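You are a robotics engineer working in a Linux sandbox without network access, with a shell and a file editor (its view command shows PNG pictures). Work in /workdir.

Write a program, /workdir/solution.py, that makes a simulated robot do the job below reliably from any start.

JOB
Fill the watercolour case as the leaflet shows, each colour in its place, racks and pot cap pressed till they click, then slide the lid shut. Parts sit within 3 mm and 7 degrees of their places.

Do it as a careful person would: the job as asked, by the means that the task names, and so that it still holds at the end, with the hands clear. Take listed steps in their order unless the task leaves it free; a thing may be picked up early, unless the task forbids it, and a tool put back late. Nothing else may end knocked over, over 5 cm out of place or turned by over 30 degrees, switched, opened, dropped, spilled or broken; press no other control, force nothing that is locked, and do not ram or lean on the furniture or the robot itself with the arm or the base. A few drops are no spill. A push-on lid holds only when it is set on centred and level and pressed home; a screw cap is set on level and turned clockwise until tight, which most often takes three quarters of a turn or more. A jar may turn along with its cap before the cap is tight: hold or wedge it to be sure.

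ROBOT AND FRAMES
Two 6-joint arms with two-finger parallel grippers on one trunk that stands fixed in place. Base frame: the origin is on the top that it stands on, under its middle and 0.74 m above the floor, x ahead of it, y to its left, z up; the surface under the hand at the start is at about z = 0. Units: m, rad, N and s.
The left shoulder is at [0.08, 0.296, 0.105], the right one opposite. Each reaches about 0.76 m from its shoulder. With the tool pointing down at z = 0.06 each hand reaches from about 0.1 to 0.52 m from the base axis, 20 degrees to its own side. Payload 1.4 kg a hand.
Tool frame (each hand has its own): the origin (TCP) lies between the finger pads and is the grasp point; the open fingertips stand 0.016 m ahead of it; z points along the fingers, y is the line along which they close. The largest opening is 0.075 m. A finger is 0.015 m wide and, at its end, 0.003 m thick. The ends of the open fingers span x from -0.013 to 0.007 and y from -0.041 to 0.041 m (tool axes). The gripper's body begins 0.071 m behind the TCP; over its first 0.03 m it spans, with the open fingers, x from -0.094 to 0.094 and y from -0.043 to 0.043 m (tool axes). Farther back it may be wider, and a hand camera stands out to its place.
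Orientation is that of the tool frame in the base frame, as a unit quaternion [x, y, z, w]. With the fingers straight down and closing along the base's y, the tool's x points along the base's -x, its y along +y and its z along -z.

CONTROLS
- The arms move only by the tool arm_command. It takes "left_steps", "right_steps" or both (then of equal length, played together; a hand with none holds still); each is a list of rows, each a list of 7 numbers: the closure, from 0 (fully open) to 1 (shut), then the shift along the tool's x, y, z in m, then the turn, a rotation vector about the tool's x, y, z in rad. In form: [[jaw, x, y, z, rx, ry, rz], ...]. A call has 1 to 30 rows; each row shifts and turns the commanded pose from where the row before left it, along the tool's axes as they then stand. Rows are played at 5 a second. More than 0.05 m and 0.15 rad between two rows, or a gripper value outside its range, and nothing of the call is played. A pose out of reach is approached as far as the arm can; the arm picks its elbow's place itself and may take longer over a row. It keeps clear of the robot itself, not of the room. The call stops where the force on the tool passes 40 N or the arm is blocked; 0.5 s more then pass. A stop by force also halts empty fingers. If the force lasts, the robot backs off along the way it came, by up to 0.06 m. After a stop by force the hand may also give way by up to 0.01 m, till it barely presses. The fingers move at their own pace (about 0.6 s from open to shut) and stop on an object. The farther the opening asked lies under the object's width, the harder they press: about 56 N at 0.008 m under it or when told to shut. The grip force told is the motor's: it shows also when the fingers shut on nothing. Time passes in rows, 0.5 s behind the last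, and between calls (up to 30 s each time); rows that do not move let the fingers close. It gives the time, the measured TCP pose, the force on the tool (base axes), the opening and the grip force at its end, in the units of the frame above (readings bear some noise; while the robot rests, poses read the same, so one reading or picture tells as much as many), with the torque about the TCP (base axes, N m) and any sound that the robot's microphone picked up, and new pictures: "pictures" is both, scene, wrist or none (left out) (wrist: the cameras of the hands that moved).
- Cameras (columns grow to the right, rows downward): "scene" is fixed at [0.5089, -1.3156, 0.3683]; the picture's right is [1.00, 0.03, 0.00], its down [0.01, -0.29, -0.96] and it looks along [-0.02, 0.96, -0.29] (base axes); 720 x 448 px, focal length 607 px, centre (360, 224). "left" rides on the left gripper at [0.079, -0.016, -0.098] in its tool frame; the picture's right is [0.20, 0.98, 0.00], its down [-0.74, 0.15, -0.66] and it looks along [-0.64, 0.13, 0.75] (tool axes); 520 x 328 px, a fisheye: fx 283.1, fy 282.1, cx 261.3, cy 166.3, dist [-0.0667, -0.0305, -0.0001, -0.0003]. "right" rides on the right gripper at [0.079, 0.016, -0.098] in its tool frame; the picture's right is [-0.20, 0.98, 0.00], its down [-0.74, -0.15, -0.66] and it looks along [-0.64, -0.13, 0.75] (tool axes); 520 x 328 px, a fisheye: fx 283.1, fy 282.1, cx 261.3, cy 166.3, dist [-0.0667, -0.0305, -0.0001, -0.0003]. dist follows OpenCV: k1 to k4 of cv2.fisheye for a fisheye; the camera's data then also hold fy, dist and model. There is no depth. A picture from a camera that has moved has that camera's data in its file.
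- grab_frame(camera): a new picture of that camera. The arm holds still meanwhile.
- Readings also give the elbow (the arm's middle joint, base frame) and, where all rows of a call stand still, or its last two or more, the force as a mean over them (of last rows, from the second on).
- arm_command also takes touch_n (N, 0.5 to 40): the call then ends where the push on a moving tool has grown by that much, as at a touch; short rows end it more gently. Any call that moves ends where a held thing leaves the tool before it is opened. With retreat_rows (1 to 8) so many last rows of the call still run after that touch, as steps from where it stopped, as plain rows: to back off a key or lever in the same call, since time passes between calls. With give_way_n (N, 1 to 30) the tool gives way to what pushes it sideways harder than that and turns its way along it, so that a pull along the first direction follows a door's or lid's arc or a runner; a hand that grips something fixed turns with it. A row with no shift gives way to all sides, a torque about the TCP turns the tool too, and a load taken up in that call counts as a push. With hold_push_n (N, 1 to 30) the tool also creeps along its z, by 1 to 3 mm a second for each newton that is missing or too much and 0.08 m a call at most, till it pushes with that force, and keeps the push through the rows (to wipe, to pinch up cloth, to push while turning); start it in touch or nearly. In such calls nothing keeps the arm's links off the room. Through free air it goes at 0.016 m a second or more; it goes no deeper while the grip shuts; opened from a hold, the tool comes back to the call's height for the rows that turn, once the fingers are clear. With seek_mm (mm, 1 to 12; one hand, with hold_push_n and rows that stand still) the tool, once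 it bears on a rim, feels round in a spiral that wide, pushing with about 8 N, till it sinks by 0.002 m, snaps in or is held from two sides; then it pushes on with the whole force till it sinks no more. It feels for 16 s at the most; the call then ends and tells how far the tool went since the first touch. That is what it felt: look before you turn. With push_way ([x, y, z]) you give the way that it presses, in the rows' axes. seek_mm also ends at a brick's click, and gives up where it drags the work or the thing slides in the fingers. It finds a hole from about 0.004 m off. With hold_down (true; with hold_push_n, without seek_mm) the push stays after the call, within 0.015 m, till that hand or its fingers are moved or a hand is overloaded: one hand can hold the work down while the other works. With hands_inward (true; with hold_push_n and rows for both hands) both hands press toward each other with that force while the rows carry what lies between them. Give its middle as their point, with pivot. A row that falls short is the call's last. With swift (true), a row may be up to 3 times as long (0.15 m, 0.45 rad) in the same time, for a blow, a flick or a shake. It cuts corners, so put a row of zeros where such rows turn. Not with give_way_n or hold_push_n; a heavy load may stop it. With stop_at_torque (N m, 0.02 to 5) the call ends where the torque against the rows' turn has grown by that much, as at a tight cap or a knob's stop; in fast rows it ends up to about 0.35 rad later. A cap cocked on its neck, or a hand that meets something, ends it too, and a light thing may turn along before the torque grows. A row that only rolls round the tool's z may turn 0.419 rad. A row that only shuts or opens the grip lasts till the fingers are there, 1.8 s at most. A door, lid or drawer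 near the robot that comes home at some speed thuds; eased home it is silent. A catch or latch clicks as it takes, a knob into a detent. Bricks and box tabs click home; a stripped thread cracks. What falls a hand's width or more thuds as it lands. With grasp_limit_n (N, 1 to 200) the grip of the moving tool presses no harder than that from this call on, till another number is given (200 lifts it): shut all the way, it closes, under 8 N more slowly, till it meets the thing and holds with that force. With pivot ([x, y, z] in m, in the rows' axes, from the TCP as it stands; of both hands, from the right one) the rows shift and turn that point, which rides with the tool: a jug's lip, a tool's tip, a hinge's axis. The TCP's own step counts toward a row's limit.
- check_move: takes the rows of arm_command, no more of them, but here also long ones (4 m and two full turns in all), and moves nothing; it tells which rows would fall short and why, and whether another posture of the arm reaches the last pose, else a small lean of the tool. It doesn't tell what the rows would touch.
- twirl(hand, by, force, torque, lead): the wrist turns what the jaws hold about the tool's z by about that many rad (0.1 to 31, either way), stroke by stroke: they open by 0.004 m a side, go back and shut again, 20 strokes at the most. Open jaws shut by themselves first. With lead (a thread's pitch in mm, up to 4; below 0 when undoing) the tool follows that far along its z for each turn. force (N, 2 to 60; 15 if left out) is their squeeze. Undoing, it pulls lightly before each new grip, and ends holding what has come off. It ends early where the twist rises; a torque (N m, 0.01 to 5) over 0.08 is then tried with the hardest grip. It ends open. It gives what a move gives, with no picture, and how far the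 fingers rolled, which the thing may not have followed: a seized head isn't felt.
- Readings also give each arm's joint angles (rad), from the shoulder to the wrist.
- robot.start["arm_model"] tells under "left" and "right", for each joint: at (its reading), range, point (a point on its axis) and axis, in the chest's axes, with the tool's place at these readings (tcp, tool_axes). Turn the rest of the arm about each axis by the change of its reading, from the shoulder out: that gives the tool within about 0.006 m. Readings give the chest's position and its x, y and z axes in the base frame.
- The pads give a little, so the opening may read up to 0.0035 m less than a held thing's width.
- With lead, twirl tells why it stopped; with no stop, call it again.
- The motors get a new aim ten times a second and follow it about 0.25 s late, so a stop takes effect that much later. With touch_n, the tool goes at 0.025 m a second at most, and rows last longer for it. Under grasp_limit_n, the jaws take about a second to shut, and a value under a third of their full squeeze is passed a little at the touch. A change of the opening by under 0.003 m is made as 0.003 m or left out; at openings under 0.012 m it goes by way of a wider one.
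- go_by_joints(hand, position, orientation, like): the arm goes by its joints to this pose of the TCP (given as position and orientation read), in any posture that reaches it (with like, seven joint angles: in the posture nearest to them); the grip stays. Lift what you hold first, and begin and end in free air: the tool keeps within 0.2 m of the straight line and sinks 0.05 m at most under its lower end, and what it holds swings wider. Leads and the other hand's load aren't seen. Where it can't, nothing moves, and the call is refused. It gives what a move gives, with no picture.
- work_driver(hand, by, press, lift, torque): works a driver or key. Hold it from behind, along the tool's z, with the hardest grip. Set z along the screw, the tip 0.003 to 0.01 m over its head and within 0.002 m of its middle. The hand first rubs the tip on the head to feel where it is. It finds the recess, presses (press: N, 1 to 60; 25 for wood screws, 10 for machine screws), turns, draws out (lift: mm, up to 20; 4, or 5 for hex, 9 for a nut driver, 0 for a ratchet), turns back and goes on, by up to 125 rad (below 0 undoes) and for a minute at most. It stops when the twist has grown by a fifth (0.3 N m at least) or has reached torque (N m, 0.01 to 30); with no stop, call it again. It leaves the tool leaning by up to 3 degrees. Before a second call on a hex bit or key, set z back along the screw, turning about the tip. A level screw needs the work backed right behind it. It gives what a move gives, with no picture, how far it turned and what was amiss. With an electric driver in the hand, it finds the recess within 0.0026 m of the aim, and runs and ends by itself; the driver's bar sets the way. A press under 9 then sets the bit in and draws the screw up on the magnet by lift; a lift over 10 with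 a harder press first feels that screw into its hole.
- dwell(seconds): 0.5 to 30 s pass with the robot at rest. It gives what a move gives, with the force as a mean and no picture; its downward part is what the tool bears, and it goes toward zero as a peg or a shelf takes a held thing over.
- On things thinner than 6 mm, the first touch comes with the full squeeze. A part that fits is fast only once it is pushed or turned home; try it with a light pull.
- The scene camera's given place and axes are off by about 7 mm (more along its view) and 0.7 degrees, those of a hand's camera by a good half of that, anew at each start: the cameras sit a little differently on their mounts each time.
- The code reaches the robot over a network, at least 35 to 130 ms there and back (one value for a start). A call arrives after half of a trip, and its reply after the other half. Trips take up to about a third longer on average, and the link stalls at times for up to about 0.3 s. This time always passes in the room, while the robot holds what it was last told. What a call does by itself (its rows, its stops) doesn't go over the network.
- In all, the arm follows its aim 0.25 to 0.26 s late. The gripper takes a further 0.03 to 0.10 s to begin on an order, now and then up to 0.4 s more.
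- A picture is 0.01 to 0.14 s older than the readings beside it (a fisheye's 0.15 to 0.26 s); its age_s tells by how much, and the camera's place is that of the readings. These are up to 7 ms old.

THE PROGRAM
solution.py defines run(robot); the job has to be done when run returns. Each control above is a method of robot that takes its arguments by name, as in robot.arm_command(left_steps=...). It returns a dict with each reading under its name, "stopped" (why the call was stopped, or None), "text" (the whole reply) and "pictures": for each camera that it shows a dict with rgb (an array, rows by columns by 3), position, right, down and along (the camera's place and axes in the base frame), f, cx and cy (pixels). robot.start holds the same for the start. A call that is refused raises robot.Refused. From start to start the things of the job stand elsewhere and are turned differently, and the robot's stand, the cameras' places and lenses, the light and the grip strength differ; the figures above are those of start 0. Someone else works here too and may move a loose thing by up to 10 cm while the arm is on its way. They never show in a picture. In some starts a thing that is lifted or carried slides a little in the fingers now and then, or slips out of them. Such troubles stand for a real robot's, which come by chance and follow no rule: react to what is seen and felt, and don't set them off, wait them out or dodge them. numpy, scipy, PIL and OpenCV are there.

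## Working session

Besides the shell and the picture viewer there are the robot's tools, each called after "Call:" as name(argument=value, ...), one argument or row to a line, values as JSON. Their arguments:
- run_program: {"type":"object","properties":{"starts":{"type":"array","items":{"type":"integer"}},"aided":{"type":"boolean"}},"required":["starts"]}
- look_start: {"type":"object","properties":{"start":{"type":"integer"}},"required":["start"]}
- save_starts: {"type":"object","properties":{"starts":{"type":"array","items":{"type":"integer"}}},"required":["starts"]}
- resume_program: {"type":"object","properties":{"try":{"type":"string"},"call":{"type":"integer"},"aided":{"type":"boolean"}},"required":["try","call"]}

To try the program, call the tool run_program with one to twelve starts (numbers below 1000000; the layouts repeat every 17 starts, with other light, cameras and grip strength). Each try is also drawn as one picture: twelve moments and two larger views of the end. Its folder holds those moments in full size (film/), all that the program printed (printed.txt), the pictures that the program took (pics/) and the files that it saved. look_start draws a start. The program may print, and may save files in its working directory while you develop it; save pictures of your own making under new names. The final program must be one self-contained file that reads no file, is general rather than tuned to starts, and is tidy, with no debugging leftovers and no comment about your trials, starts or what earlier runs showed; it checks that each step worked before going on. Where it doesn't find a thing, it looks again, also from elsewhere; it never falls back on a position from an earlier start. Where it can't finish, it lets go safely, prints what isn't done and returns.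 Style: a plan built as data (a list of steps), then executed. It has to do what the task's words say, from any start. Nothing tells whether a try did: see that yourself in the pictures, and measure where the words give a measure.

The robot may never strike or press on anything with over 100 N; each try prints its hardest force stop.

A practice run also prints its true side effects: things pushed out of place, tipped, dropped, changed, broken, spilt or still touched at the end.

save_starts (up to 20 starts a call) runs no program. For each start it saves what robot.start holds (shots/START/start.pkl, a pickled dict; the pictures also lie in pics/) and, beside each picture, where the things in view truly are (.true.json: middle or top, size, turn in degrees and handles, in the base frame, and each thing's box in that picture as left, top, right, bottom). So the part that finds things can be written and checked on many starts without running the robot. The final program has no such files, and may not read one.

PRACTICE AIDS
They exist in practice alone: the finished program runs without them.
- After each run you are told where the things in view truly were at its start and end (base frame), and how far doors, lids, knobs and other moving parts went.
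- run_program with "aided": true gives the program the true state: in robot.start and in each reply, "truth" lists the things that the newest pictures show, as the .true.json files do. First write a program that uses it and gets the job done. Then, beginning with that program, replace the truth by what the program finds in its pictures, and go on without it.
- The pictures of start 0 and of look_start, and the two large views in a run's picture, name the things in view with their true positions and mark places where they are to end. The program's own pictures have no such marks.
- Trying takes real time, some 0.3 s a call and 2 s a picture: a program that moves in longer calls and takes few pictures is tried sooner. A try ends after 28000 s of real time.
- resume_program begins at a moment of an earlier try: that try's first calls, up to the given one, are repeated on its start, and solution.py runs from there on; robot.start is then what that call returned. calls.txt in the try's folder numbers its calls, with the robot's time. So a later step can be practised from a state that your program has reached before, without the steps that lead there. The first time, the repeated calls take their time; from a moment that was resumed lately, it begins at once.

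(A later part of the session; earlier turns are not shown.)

View /workdir/pics/a.png

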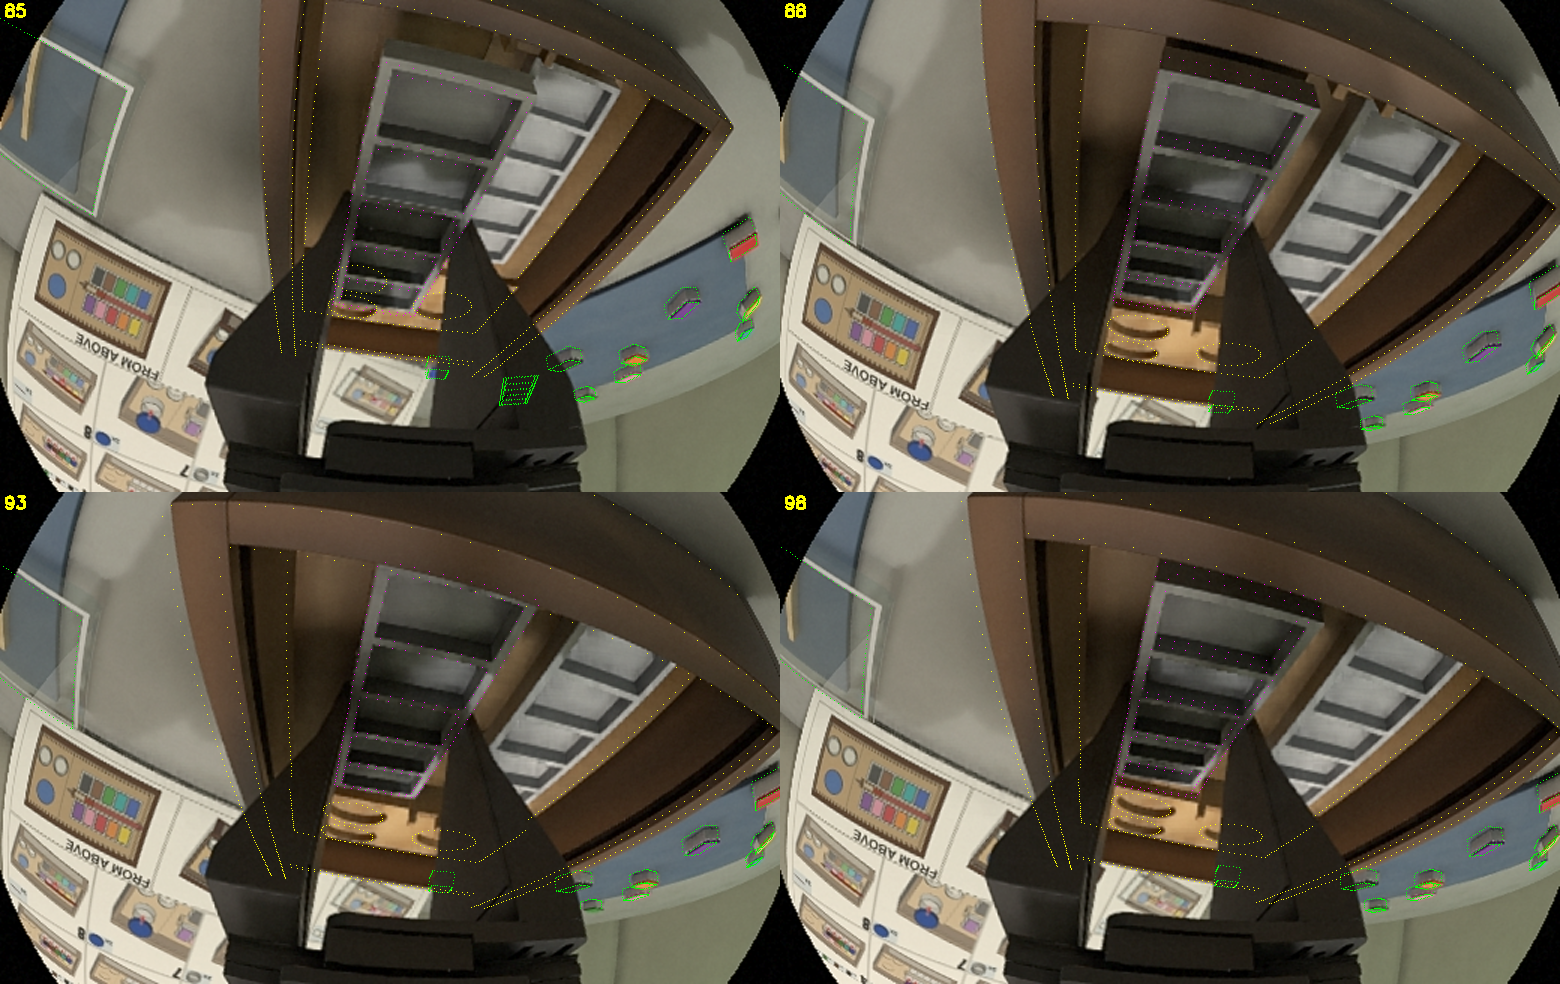

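```bash
cd /workdir && cat > t21.py <<'E'
from vw import *
from t15 import get
def patches(views,case,p,half=.022,n=4,size=300):
    out=[];P=apply(case,MM*np.array(p))
    vs=[v for v in views if v.sees(v.project(P),v.off_lens) and not behind(MM*np.array([p],float),apply(inv(case),v.eye),CASE_WALLS)[0] and not v.blocked[tuple(v.project(P)[::-1].astype(int))]]
    vs.sort(key=lambda v:norm(v.eye-P))
    for v in vs[:n]:
        z=unit(P-v.eye);x=unit(np.cross(z,UP));y=np.cross(z,x);g=np.linspace(-half,half,size)
        im=sample(v.rgb,v.project(P+g[None,:,None]*x+g[:,None,None]*y),cv2.INTER_CUBIC)[:,:,::-1].astype(float)
        im=(255*np.clip(im/np.percentile(im,99),0,1)**.7).astype(np.uint8).copy()
        cv2.putText(im,str((apply(inv(case),v.eye)/MM).round()),(2,12),0,.4,(0,255,255),1);out.append(im)
    return out
if __name__=='__main__':
    ims=[]
    V,_=views_of('014');V2,_=views_of('013')
    for p in ((-104,26,18),(21,26,18),(21,-26,18)):
        for v in [V[c] for c in (85,88,90,69)]+[V2[61]]:
            ims+=patches([v],v.e['case'],p,n=1)
    for s in (9,11,2):
        room,views,truth,C=get(s)
        for p in ((-106,13,20),(23,13,20)): ims+=patches(views,room.case.T,p,.035,2)
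    sheet(ims,5)
E
python3 t21.py
```

```text
(no output)
```

View /workdir/pics/a.png

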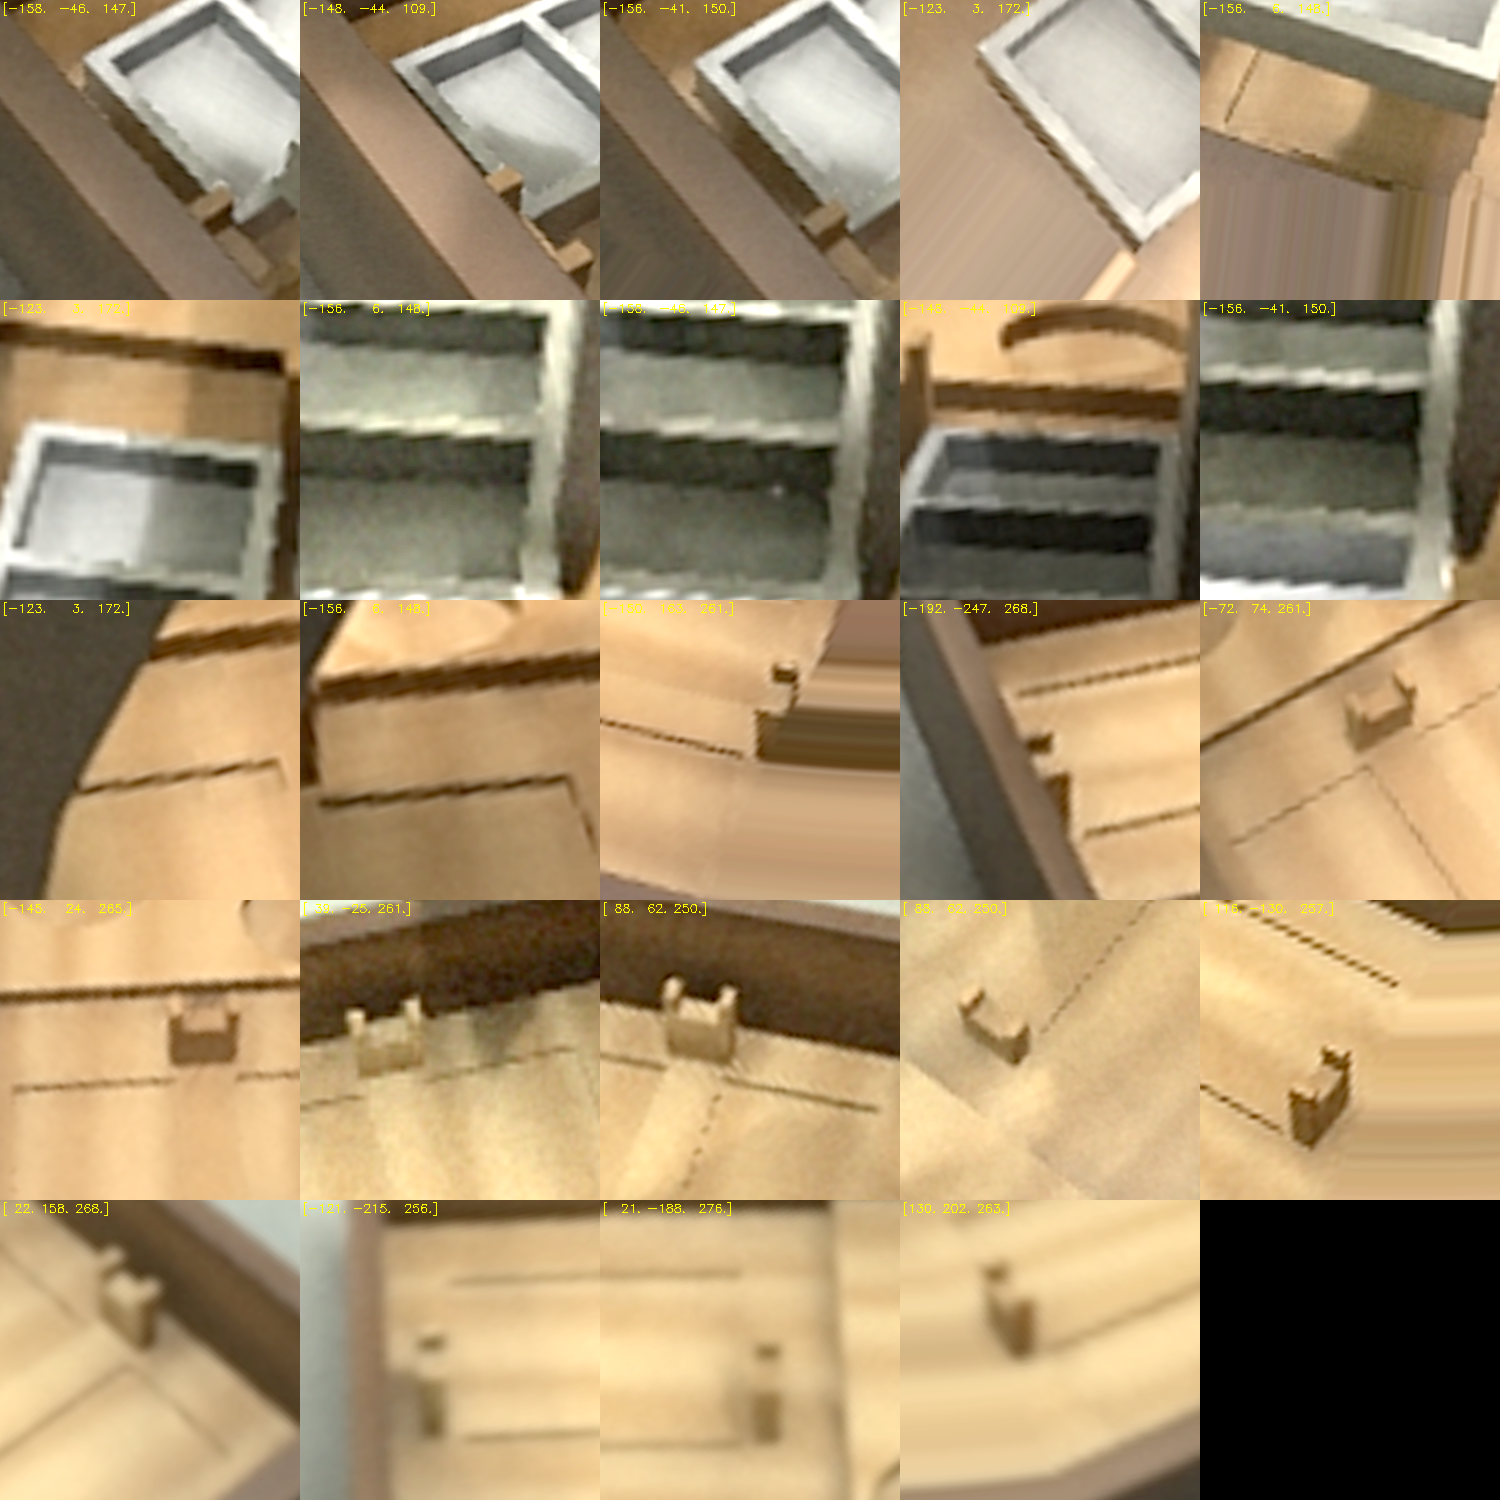

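```bash
cd /workdir && cat > t22.py <<'E'
from vw import *
V,log=views_of(sys.argv[1]);ims=[]
for c in map(int,sys.argv[2:]):
    v=V[c];e=v.e;im=canvas(v,2,.6)
    hulls=[apply(T,KN[k].corners) for k,T,_ in e['parts'] if k!=e['held'] or abs(T[2,3]-.0105)<.002]
    if e['held']:
        T=v.tool@e['hold'];f=fit(v,KN[e['held']].wire,T,(.003,)*3+(.1,)*3,(12,8,5,3,2),paint_at(v,KN[e['held']],T));overlay(im,v,KN[e['held']].wire,f.T,2,(255,0,255));hulls.append(apply(f.T,KN[e['held']].corners))
    b=v.blocked|v.cover(hulls)
    g=fit(v,case_wire,e['case'],(0.004,0.004,0.003,0.015,0.015,0.03),(14,8,5,3,2),blocked=b);overlay(im,v,case_wire,g.T,2,(0,255,255))
    print(c,g.score,between(e['case'],g.T)*np.array([1e3]*3+[57.3]*3),np.sqrt(np.diag(np.linalg.inv(g.info)))*np.array([1e3]*3+[57.3]*3))
    ims.append(im[:,140:940])
sheet(ims,2)
E
python3 t22.py 014 95 93
```

```text
95 0.7623229960631694 [ 1.7836 -1.33    2.3198 -1.7508 -0.942  -0.1954] [0.0598 0.0594 0.0831 0.0979 0.0584 0.0341]
93 0.7415520285585472 [-2.1331  1.2387 -0.2134  0.1637  0.5417  0.0324] [0.0624 0.0547 0.05   0.0618 0.0339 0.0361]
```

View /workdir/pics/a.png

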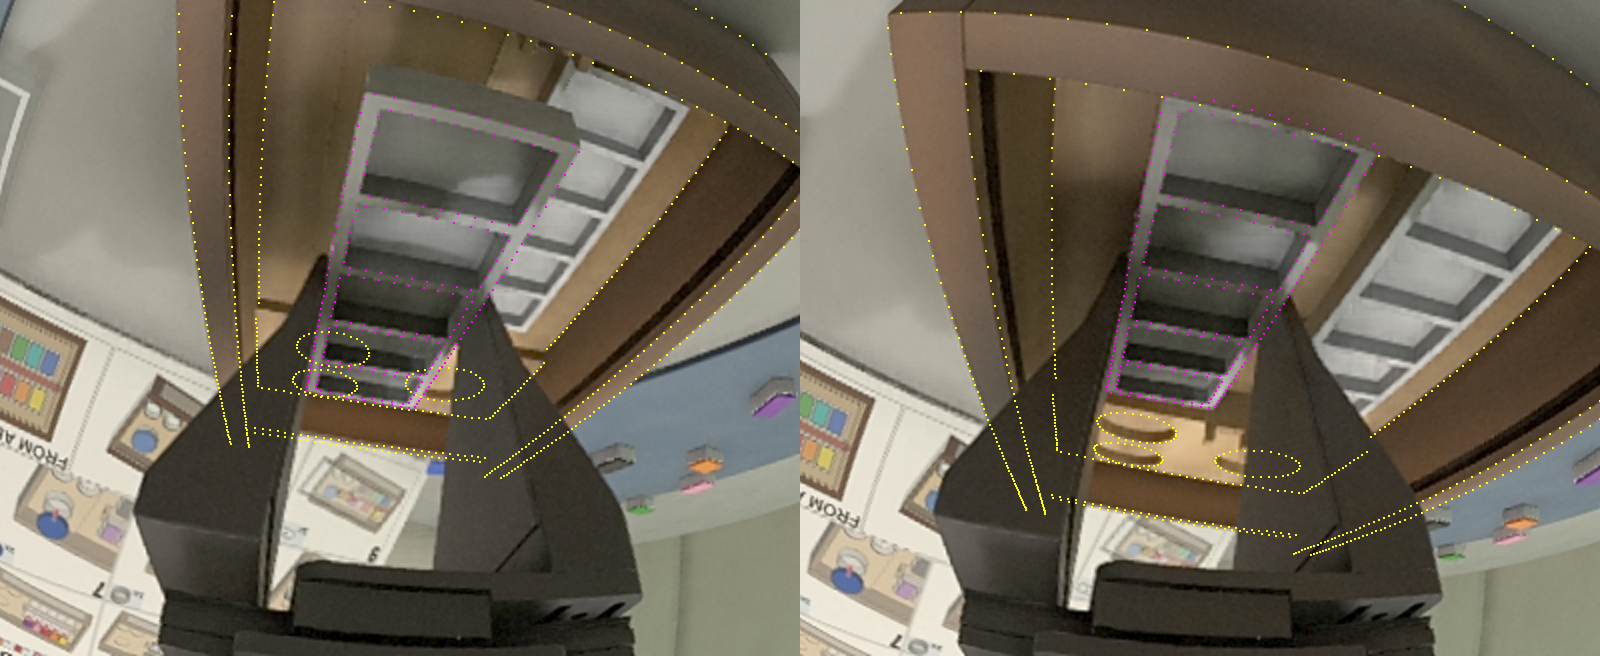

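```bash
cd /workdir && cat > t23.py <<'E'
from t21 import *
ims=[]
for s in (9,11,2,7,8,13,14,0,1,3,4,5,6,10,12,15,16):
    room,views,truth,C=get(s)
    for sg in (1,-1):
        vs=[v for v in views if apply(inv(room.case.T),v.eye)[0]>.128+.35*v.eye[2] and norm(v.eye-apply(room.case.T,(.128,.068*sg,.044)))<.27]
        ims+=patches(vs,room.case.T,(128.5,68*sg,44),.02,1)
print(len(ims));sheet(ims[:15],5)
E
python3 t23.py
```

```text
5
```

View /workdir/pics/a.png

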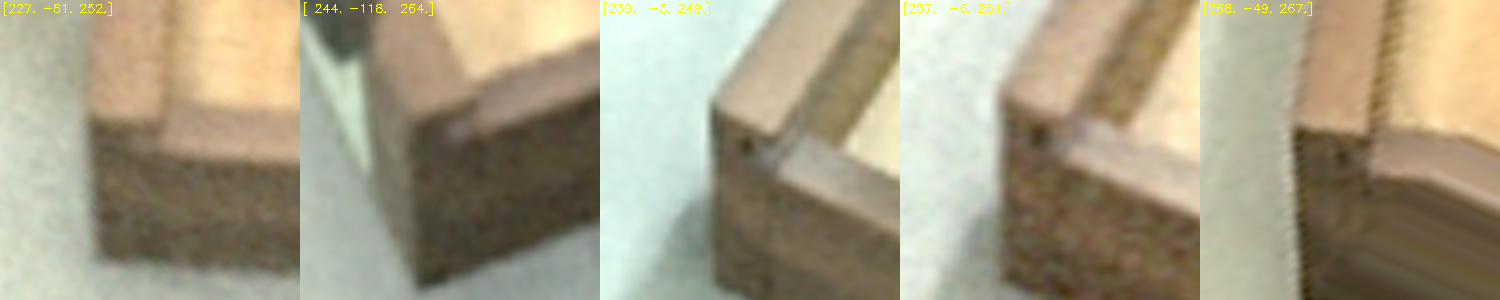

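```bash
cd /workdir && cat > t24.py <<'E'
from t19 import *
ims=[]
for s in range(17):
    room,arms=getroom(s);im=np.full((400,400,3),255,np.uint8)
    px=lambda p:np.int32(np.c_[200-p[...,1]*250,330-p[...,0]*250]) 
    def box(T,lo,hi,col): cv2.polylines(im,[px(apply(T,MM*np.array([[lo[0],lo[1],0],[hi[0],lo[1],0],[hi[0],hi[1],0],[lo[0],hi[1],0]])))],True,col,1)
    for T,lo,hi in room.furniture(): box(T,lo,hi,(120,60,0))
    box(room.case.T,(128,-68),(375,68),(0,160,0));box(room.leaflet,(0,-211),(146,211),(0,0,0))
    for p in room.parts:
        for lo,hi in p.kind.boxes: box(p.T,lo,hi,(0,0,200))
    for a in room.arms:
        c=tuple(px(a.root[None])[0]);cv2.circle(im,c,10,(0,0,0),1)
        if a in arms: cv2.circle(im,c,125,(200,200,200),1);cv2.circle(im,c,171,(200,200,200),1)
    cv2.circle(im,(200,330),13,(0,0,0),-1);cv2.putText(im,str(s),(5,60),0,.7,(0,0,0),2);ims.append(im[40:380])
sheet(ims,5)
E
python3 t24.py
```

```text
(no output)
```

View /workdir/pics/a.png

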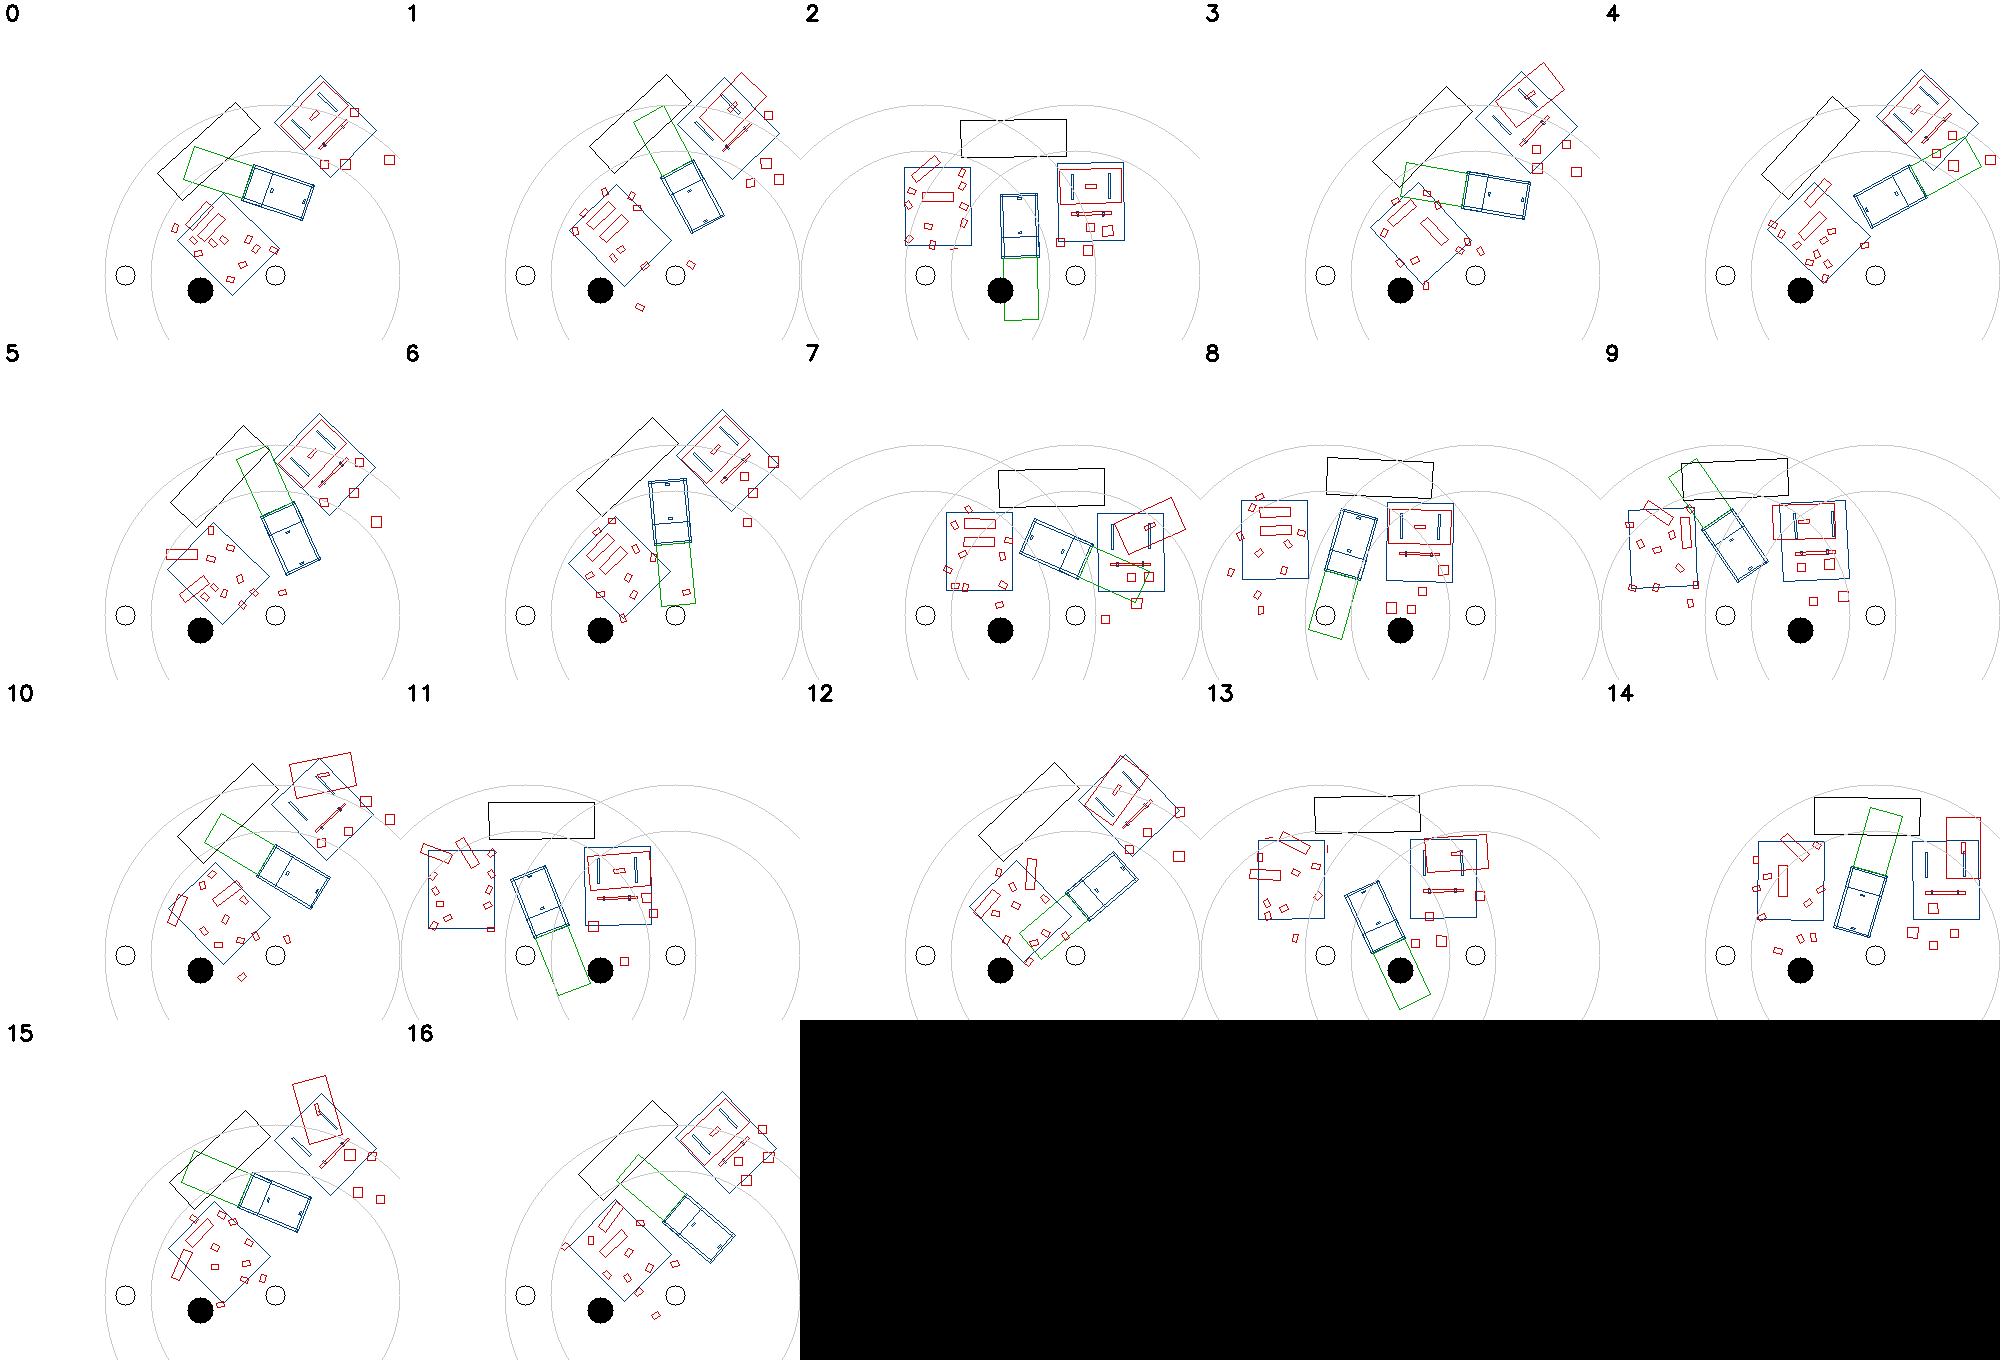

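```bash
cd /workdir && cat > x5.py <<'E'
RESUME = None
def closeups(w, target, want, n, rng):
    room = w.room; best = []
    for arm in w.hands:
        N = 4000
        d = rng.uniform(.055, .13, N); u = unit(unit(np.array(want, float)) + .35 * rng.normal(size=(N, 3))) @ room.case.T[:3, :3].T
        eye = target + d[:, None] * u; z = unit(-u + .35 * rng.normal(size=(N, 3))); x = unit(np.cross(z, UP + .5 * rng.normal(size=(N, 3)))); y = np.cross(z, x)
        cam = pose(eye, np.stack([x, y, z], -1)); q = inverse(arm.root, cam @ inv(arm.mount)); ok = np.nonzero(arm.slack(q) > .05)[0]
        if len(ok) == 0: continue
        ok = ok[room.clearance(arm, q[ok], .075, planning=True) > .012]
        for k in ok:
            arm.probe.T = cam[k]
            if arm.probe.sees(arm.probe.project(target + .012 * np.vstack([np.eye(3), -np.eye(3)]))).all(): best.append((d[k] + .12 * norm(u[k] - room.case.T[:3, :3] @ unit(np.array(want, float))), arm, q[k]))
    best.sort(key=lambda b: b[0])
    for c, arm, q in best[:n]:
        w.use(arm); arm.opening = .075
        try: room.travel(arm, q, still=2)
        except Trouble: continue
        room.look(arm); note('closeup', round(c, 3))
def experiment(w):
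    global QUIET
    QUIET = True
    w.survey(); w.use(w.hands[0]); checkpoint(w, 's0'); rng = np.random.default_rng(0)
    for p, want in (((128, 68, 44), (1, -.2, .4)), ((128, -68, 44), (1, .2, .4)), ((115, 66, 44), (.5, -1, .6)), ((115, -66, 44), (.5, 1, .6)), ((-110, 66, 44), (.6, -1, .6)),
                    ((26, 0, 27), (1, 0, .8)), ((26, 0, 27), (-1, 0, .8)), ((-110, 0, 27), (1, 0, .8)), ((-110, 0, 27), (0, 1, 1)), ((26, 0, 27), (0, 1, 1))):
        closeups(w, apply(w.room.case.T, MM * np.array(p)), want, 2, rng)
E
./build.sh dev.py x5.py
```

```text
(no output)
```

Call:
run_program(
  starts=[2],
)

```text
start 2: the program ran to its end; ended at 154 s after 73 calls; force stops 1, the hardest at 40 N; side effects: none; picture: runs/015_start2/film.png
truly, at the start (base frame, m): watercolour case middle [0.264, -0.086, 0.026], turned -180.0 degrees; paint pan middle [0.278, 0.137, 0.013], turned 71.0 degrees; paint pan middle [0.41, 0.34, 0.013], turned -19.0 degrees; paint pan middle [0.219, 0.355, 0.013], turned -133.0 degrees; paint pan middle [0.425, 0.141, 0.013], turned 63.0 degrees; paint pan middle [0.193, 0.261, 0.013], turned -104.0 degrees; paint pan middle [0.356, 0.354, 0.013], turned 121.0 degrees; paint pan middle [0.269, 0.277, 0.013], turned 174.0 degrees; paint pan middle [0.476, 0.14, 0.013], turned -114.0 degrees; paint pan middle [0.17, 0.177, 0.01], turned -173.0 degrees; paint pan middle [0.345, 0.133, 0.013], turned 158.0 degrees; mixing well middle [0.253, -0.366, 0.015], turned -131.0 degrees; rinsing pot middle [0.164, -0.354, 0.012], turned -179.0 degrees; travel brush middle [0.307, -0.371, 0.018], turned -90.0 degrees; sliding lid middle [0.417, -0.37, 0.025], turned -90.0 degrees; pan rack middle [0.498, 0.283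, 0.011], turned -51.0 degrees
truly, at the end (base frame, m): watercolour case middle [0.264, -0.086, 0.026], turned -180.0 degrees; paint pan middle [0.278, 0.137, 0.013], turned 71.0 degrees; paint pan middle [0.41, 0.34, 0.013], turned -19.0 degrees; paint pan middle [0.219, 0.355, 0.013], turned -133.0 degrees; paint pan middle [0.425, 0.141, 0.013], turned 63.0 degrees; paint pan middle [0.193, 0.261, 0.013], turned -104.0 degrees; paint pan middle [0.356, 0.354, 0.013], turned 121.0 degrees; paint pan middle [0.269, 0.277, 0.013], turned 174.0 degrees; paint pan middle [0.476, 0.14, 0.013], turned -114.0 degrees; paint pan middle [0.17, 0.177, 0.01], turned -173.0 degrees; paint pan middle [0.345, 0.133, 0.013], turned 158.0 degrees; mixing well middle [0.195, -0.247, 0.013], turned 144.0 degrees; mixing well middle [0.253, -0.366, 0.015], turned -131.0 degrees; rinsing pot middle [0.164, -0.354, 0.012], turned -179.0 degrees; travel brush middle [0.307, -0.371, 0.018], turned -90.0 degrees; sliding lid middle [0.417, -0.37, 0.025], turned -90.0 degrees
```

```bash
cd /workdir && cat runs/015_start2/notes.txt runs/015_start2/printed.txt; python3 vw.py 015 -n -s 1 -c 3
```

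```text
57 CHECKPOINT s0
60 closeup 0.196
62 closeup 0.115
64 closeup 0.146
65   >> stops so far: 1, the hardest at 40 N | stopped in row 30 (right hand): the force on the tool passed its limit at 40 N (the readings are from after the stop); the commanded pose is now the measured one
66   >> stops so far: 1, the hardest at 40 N
67   >> stops so far: 1, the hardest at 40 N
68 closeup 0.132
69   >> stops so far: 1, the hardest at 40 N
70   >> stops so far: 1, the hardest at 40 N
71 closeup 0.158
72   >> stops so far: 1, the hardest at 40 N
73 closeup 0.201
[60, 62, 64, 68, 71, 73]
```

View /workdir/pics/a.png

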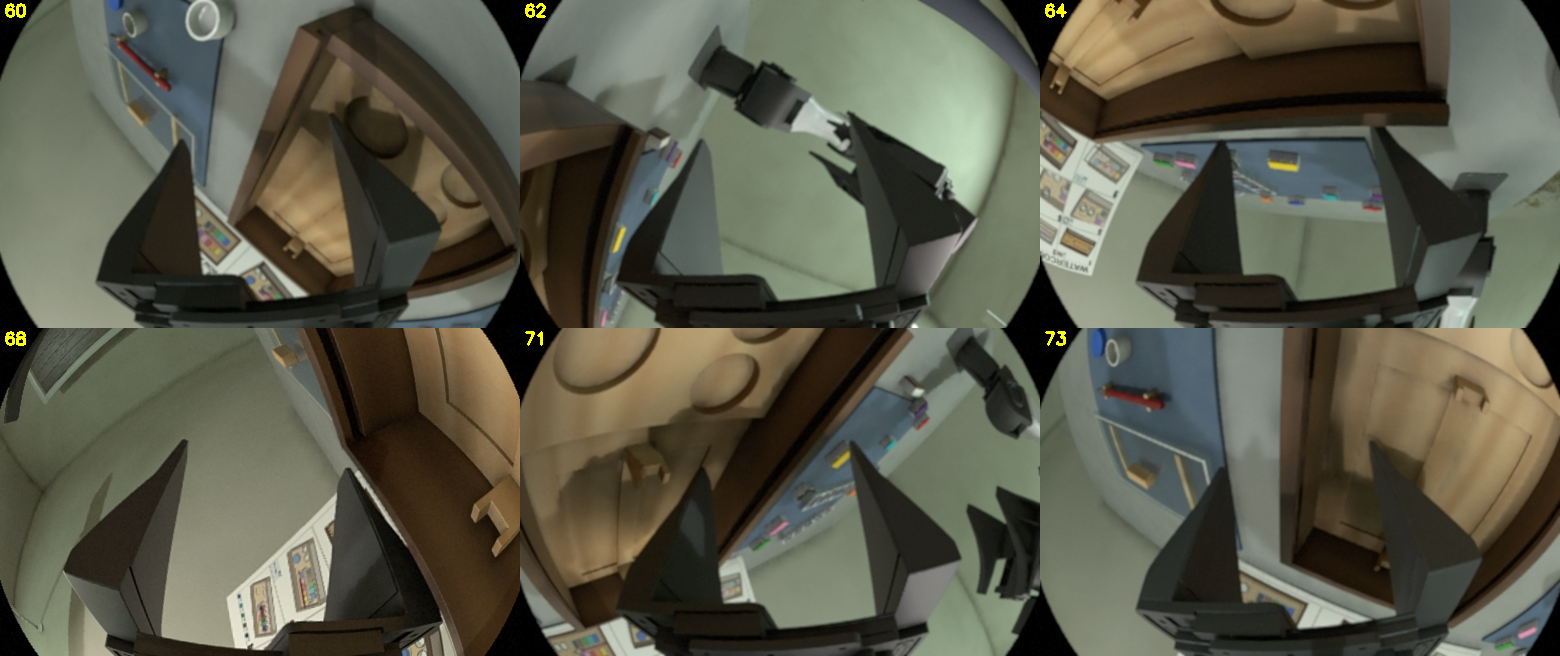

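```bash
cd /workdir && cat > dl.py <<'E'
# load a checkpoint offline
from vw import *
import lib,types
def loadck(run,name):
    class U(pickle.Unpickler):
        def persistent_load(s,n): return None if n=='SPY' else getattr(lib,n)
    return U(open(rundir(run)+'/ck_%s.pkl'%name,'rb')).load()[1]
def mm(x): return '[%.1f %.1f %.1f | %.1f %.1f %.1f]'%(*(x[:3]/MM),*(x[3:]/DEG))
lib.note=lambda *a:print(*[mm(x) if isinstance(x,np.ndarray) and x.shape==(6,) else x for x in a])
E
cat > t25.py <<'E'
from dl import *
w=loadck('015','s0');V,log=views_of('015');room=w.room
for c,n,k,r in log:
    if c in(63,65):
        for a in w.arms: a.read(r)
        a=w.arms[1];print(c,a.motor,a.tool[:3,3],a.force,r['right_moment'],room.clearance(a,a.q[None],.075))
        upper,fore,tool=arm_balls(a.root,a.q);hand=placed(tool,hand_balls(a.side,.075));print(ball_gap(hand,upper),room.low_gap(hand,room.boxes()),room.low_gap(fore,room.boxes()),room.high_gap(np.vstack([hand,fore])))
        if c==63: print(np.array(room.route(a,PARKED+np.eye(6)[0]*a.q[0])))
E
./build.sh dev.py x5.py; python3 t25.py; ls runs/015_start2/film
```

```text
63 [ 1.2686 -0.0285  2.1968  0.3819 -0.1712  0.279 ] [0.1936 0.0171 0.0625] [1.1 0.5 0.8] [0.0, 0.06, 0.01] [0.017]
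0.13051667345035015 0.017029116821579537 0.2035211671829372 0.07389640431027883
[[ 1.2766 -0.75    2.15    1.2     0.      0.    ]]
65 [ 0.4898 -0.084   2.9686 -0.8621 -0.6542 -1.651 ] [ 0.3831 -0.196   0.0473] [ 0.8  0.2 -2.2] [0.0, -0.03, 0.0] [0.0039]
0.09066569500472604 0.003896865945501116 0.10781355955024996 0.13196247249083845
00_0s.png
01_11s.png
02_18s.png
03_32s.png
04_49s.png
05_65s.png
06_73s.png
07_84s.png
08_113s.png
09_131s.png
10_142s.png
11_154s.png
```

```bash
cd /workdir && cat >> t25.py <<'E'
import x5_
E
python3 - <<'E'
s=open('/workdir/x5.py').read()
s=s[:s.index('def experiment')].replace("    for c, arm, q in best[:n]:","    return best[:n]\n    for c, arm, q in best[:n]:")
open('/workdir/t26.py','w').write('from dl import *\n'+s+'''
w=loadck('015','s0');V,log=views_of('015');room=w.room;rng=np.random.default_rng(0);goals=[]
for p, want in (((128, 68, 44), (1, -.2, .4)), ((128, -68, 44), (1, .2, .4)), ((115, 66, 44), (.5, -1, .6)), ((115, -66, 44), (.5, 1, .6)), ((-110, 66, 44), (.6, -1, .6))):
    goals+=closeups(w, apply(w.room.case.T, MM * np.array(p)), want, 2, rng)
for g in goals: print(g[0],g[1].name,g[2])
for c,n,k,r in log:
    if c==63:
        for a in w.arms: a.read(r)
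a=w.arms[1];path=[a.q]+room.route(a,goals[3][2]);print(np.array(path))
q=np.vstack([np.linspace(x,y,25) for x,y in zip(path,path[1:])]);print((room.clearance(a,q,.075)*1000).round())
for c,n,k,r in log:
    if c==65: a.read(r);print(a.q,np.abs(q-a.q).max(1).argmin(),np.abs(q-a.q).max(1).min())
''')
E
python3 t26.py
```

```text
0.19604955250919687 right [ 1.2011  0.276   1.9077  1.4415 -0.5732 -0.7787]
0.11482912177926544 right [ 0.8833  0.0296  2.5941 -0.6523  1.2353 -0.4834]
0.14633934769484866 right [ 1.2794 -0.0324  2.1773  0.4235 -0.1674  0.203 ]
0.12353307168941886 right [ 0.4943 -0.0421  2.9435 -0.9192 -0.65   -1.7114]
0.13178443206563797 left [-0.727   0.6379  1.8519 -0.7539 -0.7105  0.8234]
[[ 1.2766 -0.0237  2.1735  0.4255 -0.1625  0.2094]
 [ 1.2769 -0.1402  1.9603  0.742  -0.1633  0.2116]
 [ 0.4915 -0.549   2.8731 -0.4132 -0.6499 -1.6754]
 [ 0.4943 -0.0421  2.9435 -0.9192 -0.65   -1.7114]]
[ 17.  18.  20.  22.  24.  25.  26.  26.  27.  28.  29.  30.  31.  33.  34.  36.  37.  39.  41.  43.  45.  44.  43.  42.  42.  42.  48.  57.  67.  80.  93. 108. 106.
 102.  98.  95.  92.  64.  56.  49.  42.  36.  32.  30.  30.  32.  36.  44.  52.  57.  57.  54.  52.  49.  47.  44.  42.  40.  38.  36.  34.  32.  30.  29.  28.  27.
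  26.  25.  23.  22.  20.  19.  18.  17.  14.]
[ 0.5048 -0.0796  2.9463 -0.8182 -0.6455 -1.7166] 71 0.037677898082187466
```

```bash
cd /workdir && cat > t27.py <<'E'
from dl import *
V,log=views_of('015');V2,_=views_of('014');ims=[]
def casefit(v):
    e=v.e;hulls=[apply(T,KN[k].corners) for k,T,_ in e['parts']]+([apply(v.tool@e['hold'],KN[e['held']].corners)] if e['held'] else [])
    b=v.blocked|v.cover(hulls);v.b=b
    g=fit(v,case_wire,e['case'],(0.004,0.004,0.0003,0.001,0.001,0.03),(14,8,5),blocked=b)
    return fit(v,case_wire,e['case'],(0.004,0.004,0.003,0.01,0.01,0.03),(4,3,2),blocked=b,start=g.T)
def plane_patch(v,T,o,a,b,size=(400,400)):
    g=np.linspace(0,1,size[0]);h=np.linspace(0,1,size[1]);P=apply(T,MM*(np.array(o)+g[None,:,None]*np.array(a)+h[:,None,None]*np.array(b)))
    im=sample(v.rgb,v.project(P),cv2.INTER_CUBIC)[:,:,::-1].astype(float);return (255*np.clip(im/np.percentile(im,90),0,1)**.6).astype(np.uint8).copy()
def grid(im,step,n):
    for k in range(n+1): y=int(k*step);cv2.line(im,(0,y),(14 if k%5==0 else 6,y),(0,255,255),1)
    return im
if __name__=='__main__':
  for v,sg,x in ((V[62],1,100),(V[64],1,100),(V[68],-1,-90),(V[71],1,40),(V[73],-1,0),(V2[93],-1,-95),(V2[88],1,-60),(V2[66],1,-90)):
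    g=casefit(v);print(v.e['call'],round(g.score,2),mm(between(v.e['case'],g.T)),(apply(inv(g.T),v.eye)/MM).round())
    ims.append(grid(plane_patch(v,g.T,(x,65*sg,60),(30,0,0),(0,0,-30)),400/30,30))
  v=V[60];g=casefit(v);ims.append(grid(plane_patch(v,g.T,(128,50,60),(0,30,0),(0,0,-30)),400/30,30))
  v=V[68];g=casefit(v);ims.append(grid(plane_patch(v,g.T,(-107,-15,40),(0,30,0),(0,0,-30)),400/30,30))
  v=V[71];g=casefit(v);ims.append(grid(plane_patch(v,g.T,(29.5,-15,40),(0,30,0),(0,0,-30)),400/30,30))
  v=V[68];g=casefit(v);ims.append(grid(plane_patch(v,g.T,(-120,-65,60),(0,30,0),(0,0,-30)),400/30,30))
  sheet(ims,4)
E
python3 t27.py
```

```text
62 0.53 [-4.5 -4.1 -1.7 | 2.0 0.8 1.1] [142.   8.  82.]
64 0.36 [1.1 -2.5 2.8 | -0.5 -0.8 0.1] [115.  10. 100.]
68 0.23 [-1.3 5.9 0.7 | 0.3 -0.0 0.9] [-47.  -6.  80.]
71 0.49 [7.5 4.3 -2.1 | -0.6 -0.3 -1.2] [122.  45. 106.]
73 0.77 [0.7 0.4 3.4 | 0.2 0.8 0.1] [ 64.  24. 141.]
93 0.77 [-2.2 1.4 -0.2 | 0.3 0.5 0.1] [-155.  -40.   99.]
88 0.76 [-0.3 1.0 -0.5 | 0.2 0.7 0.3] [-150.  -43.  109.]
66 0.93 [0.2 0.1 0.9 | 0.5 0.3 0.0] [-123.    4.  132.]
```

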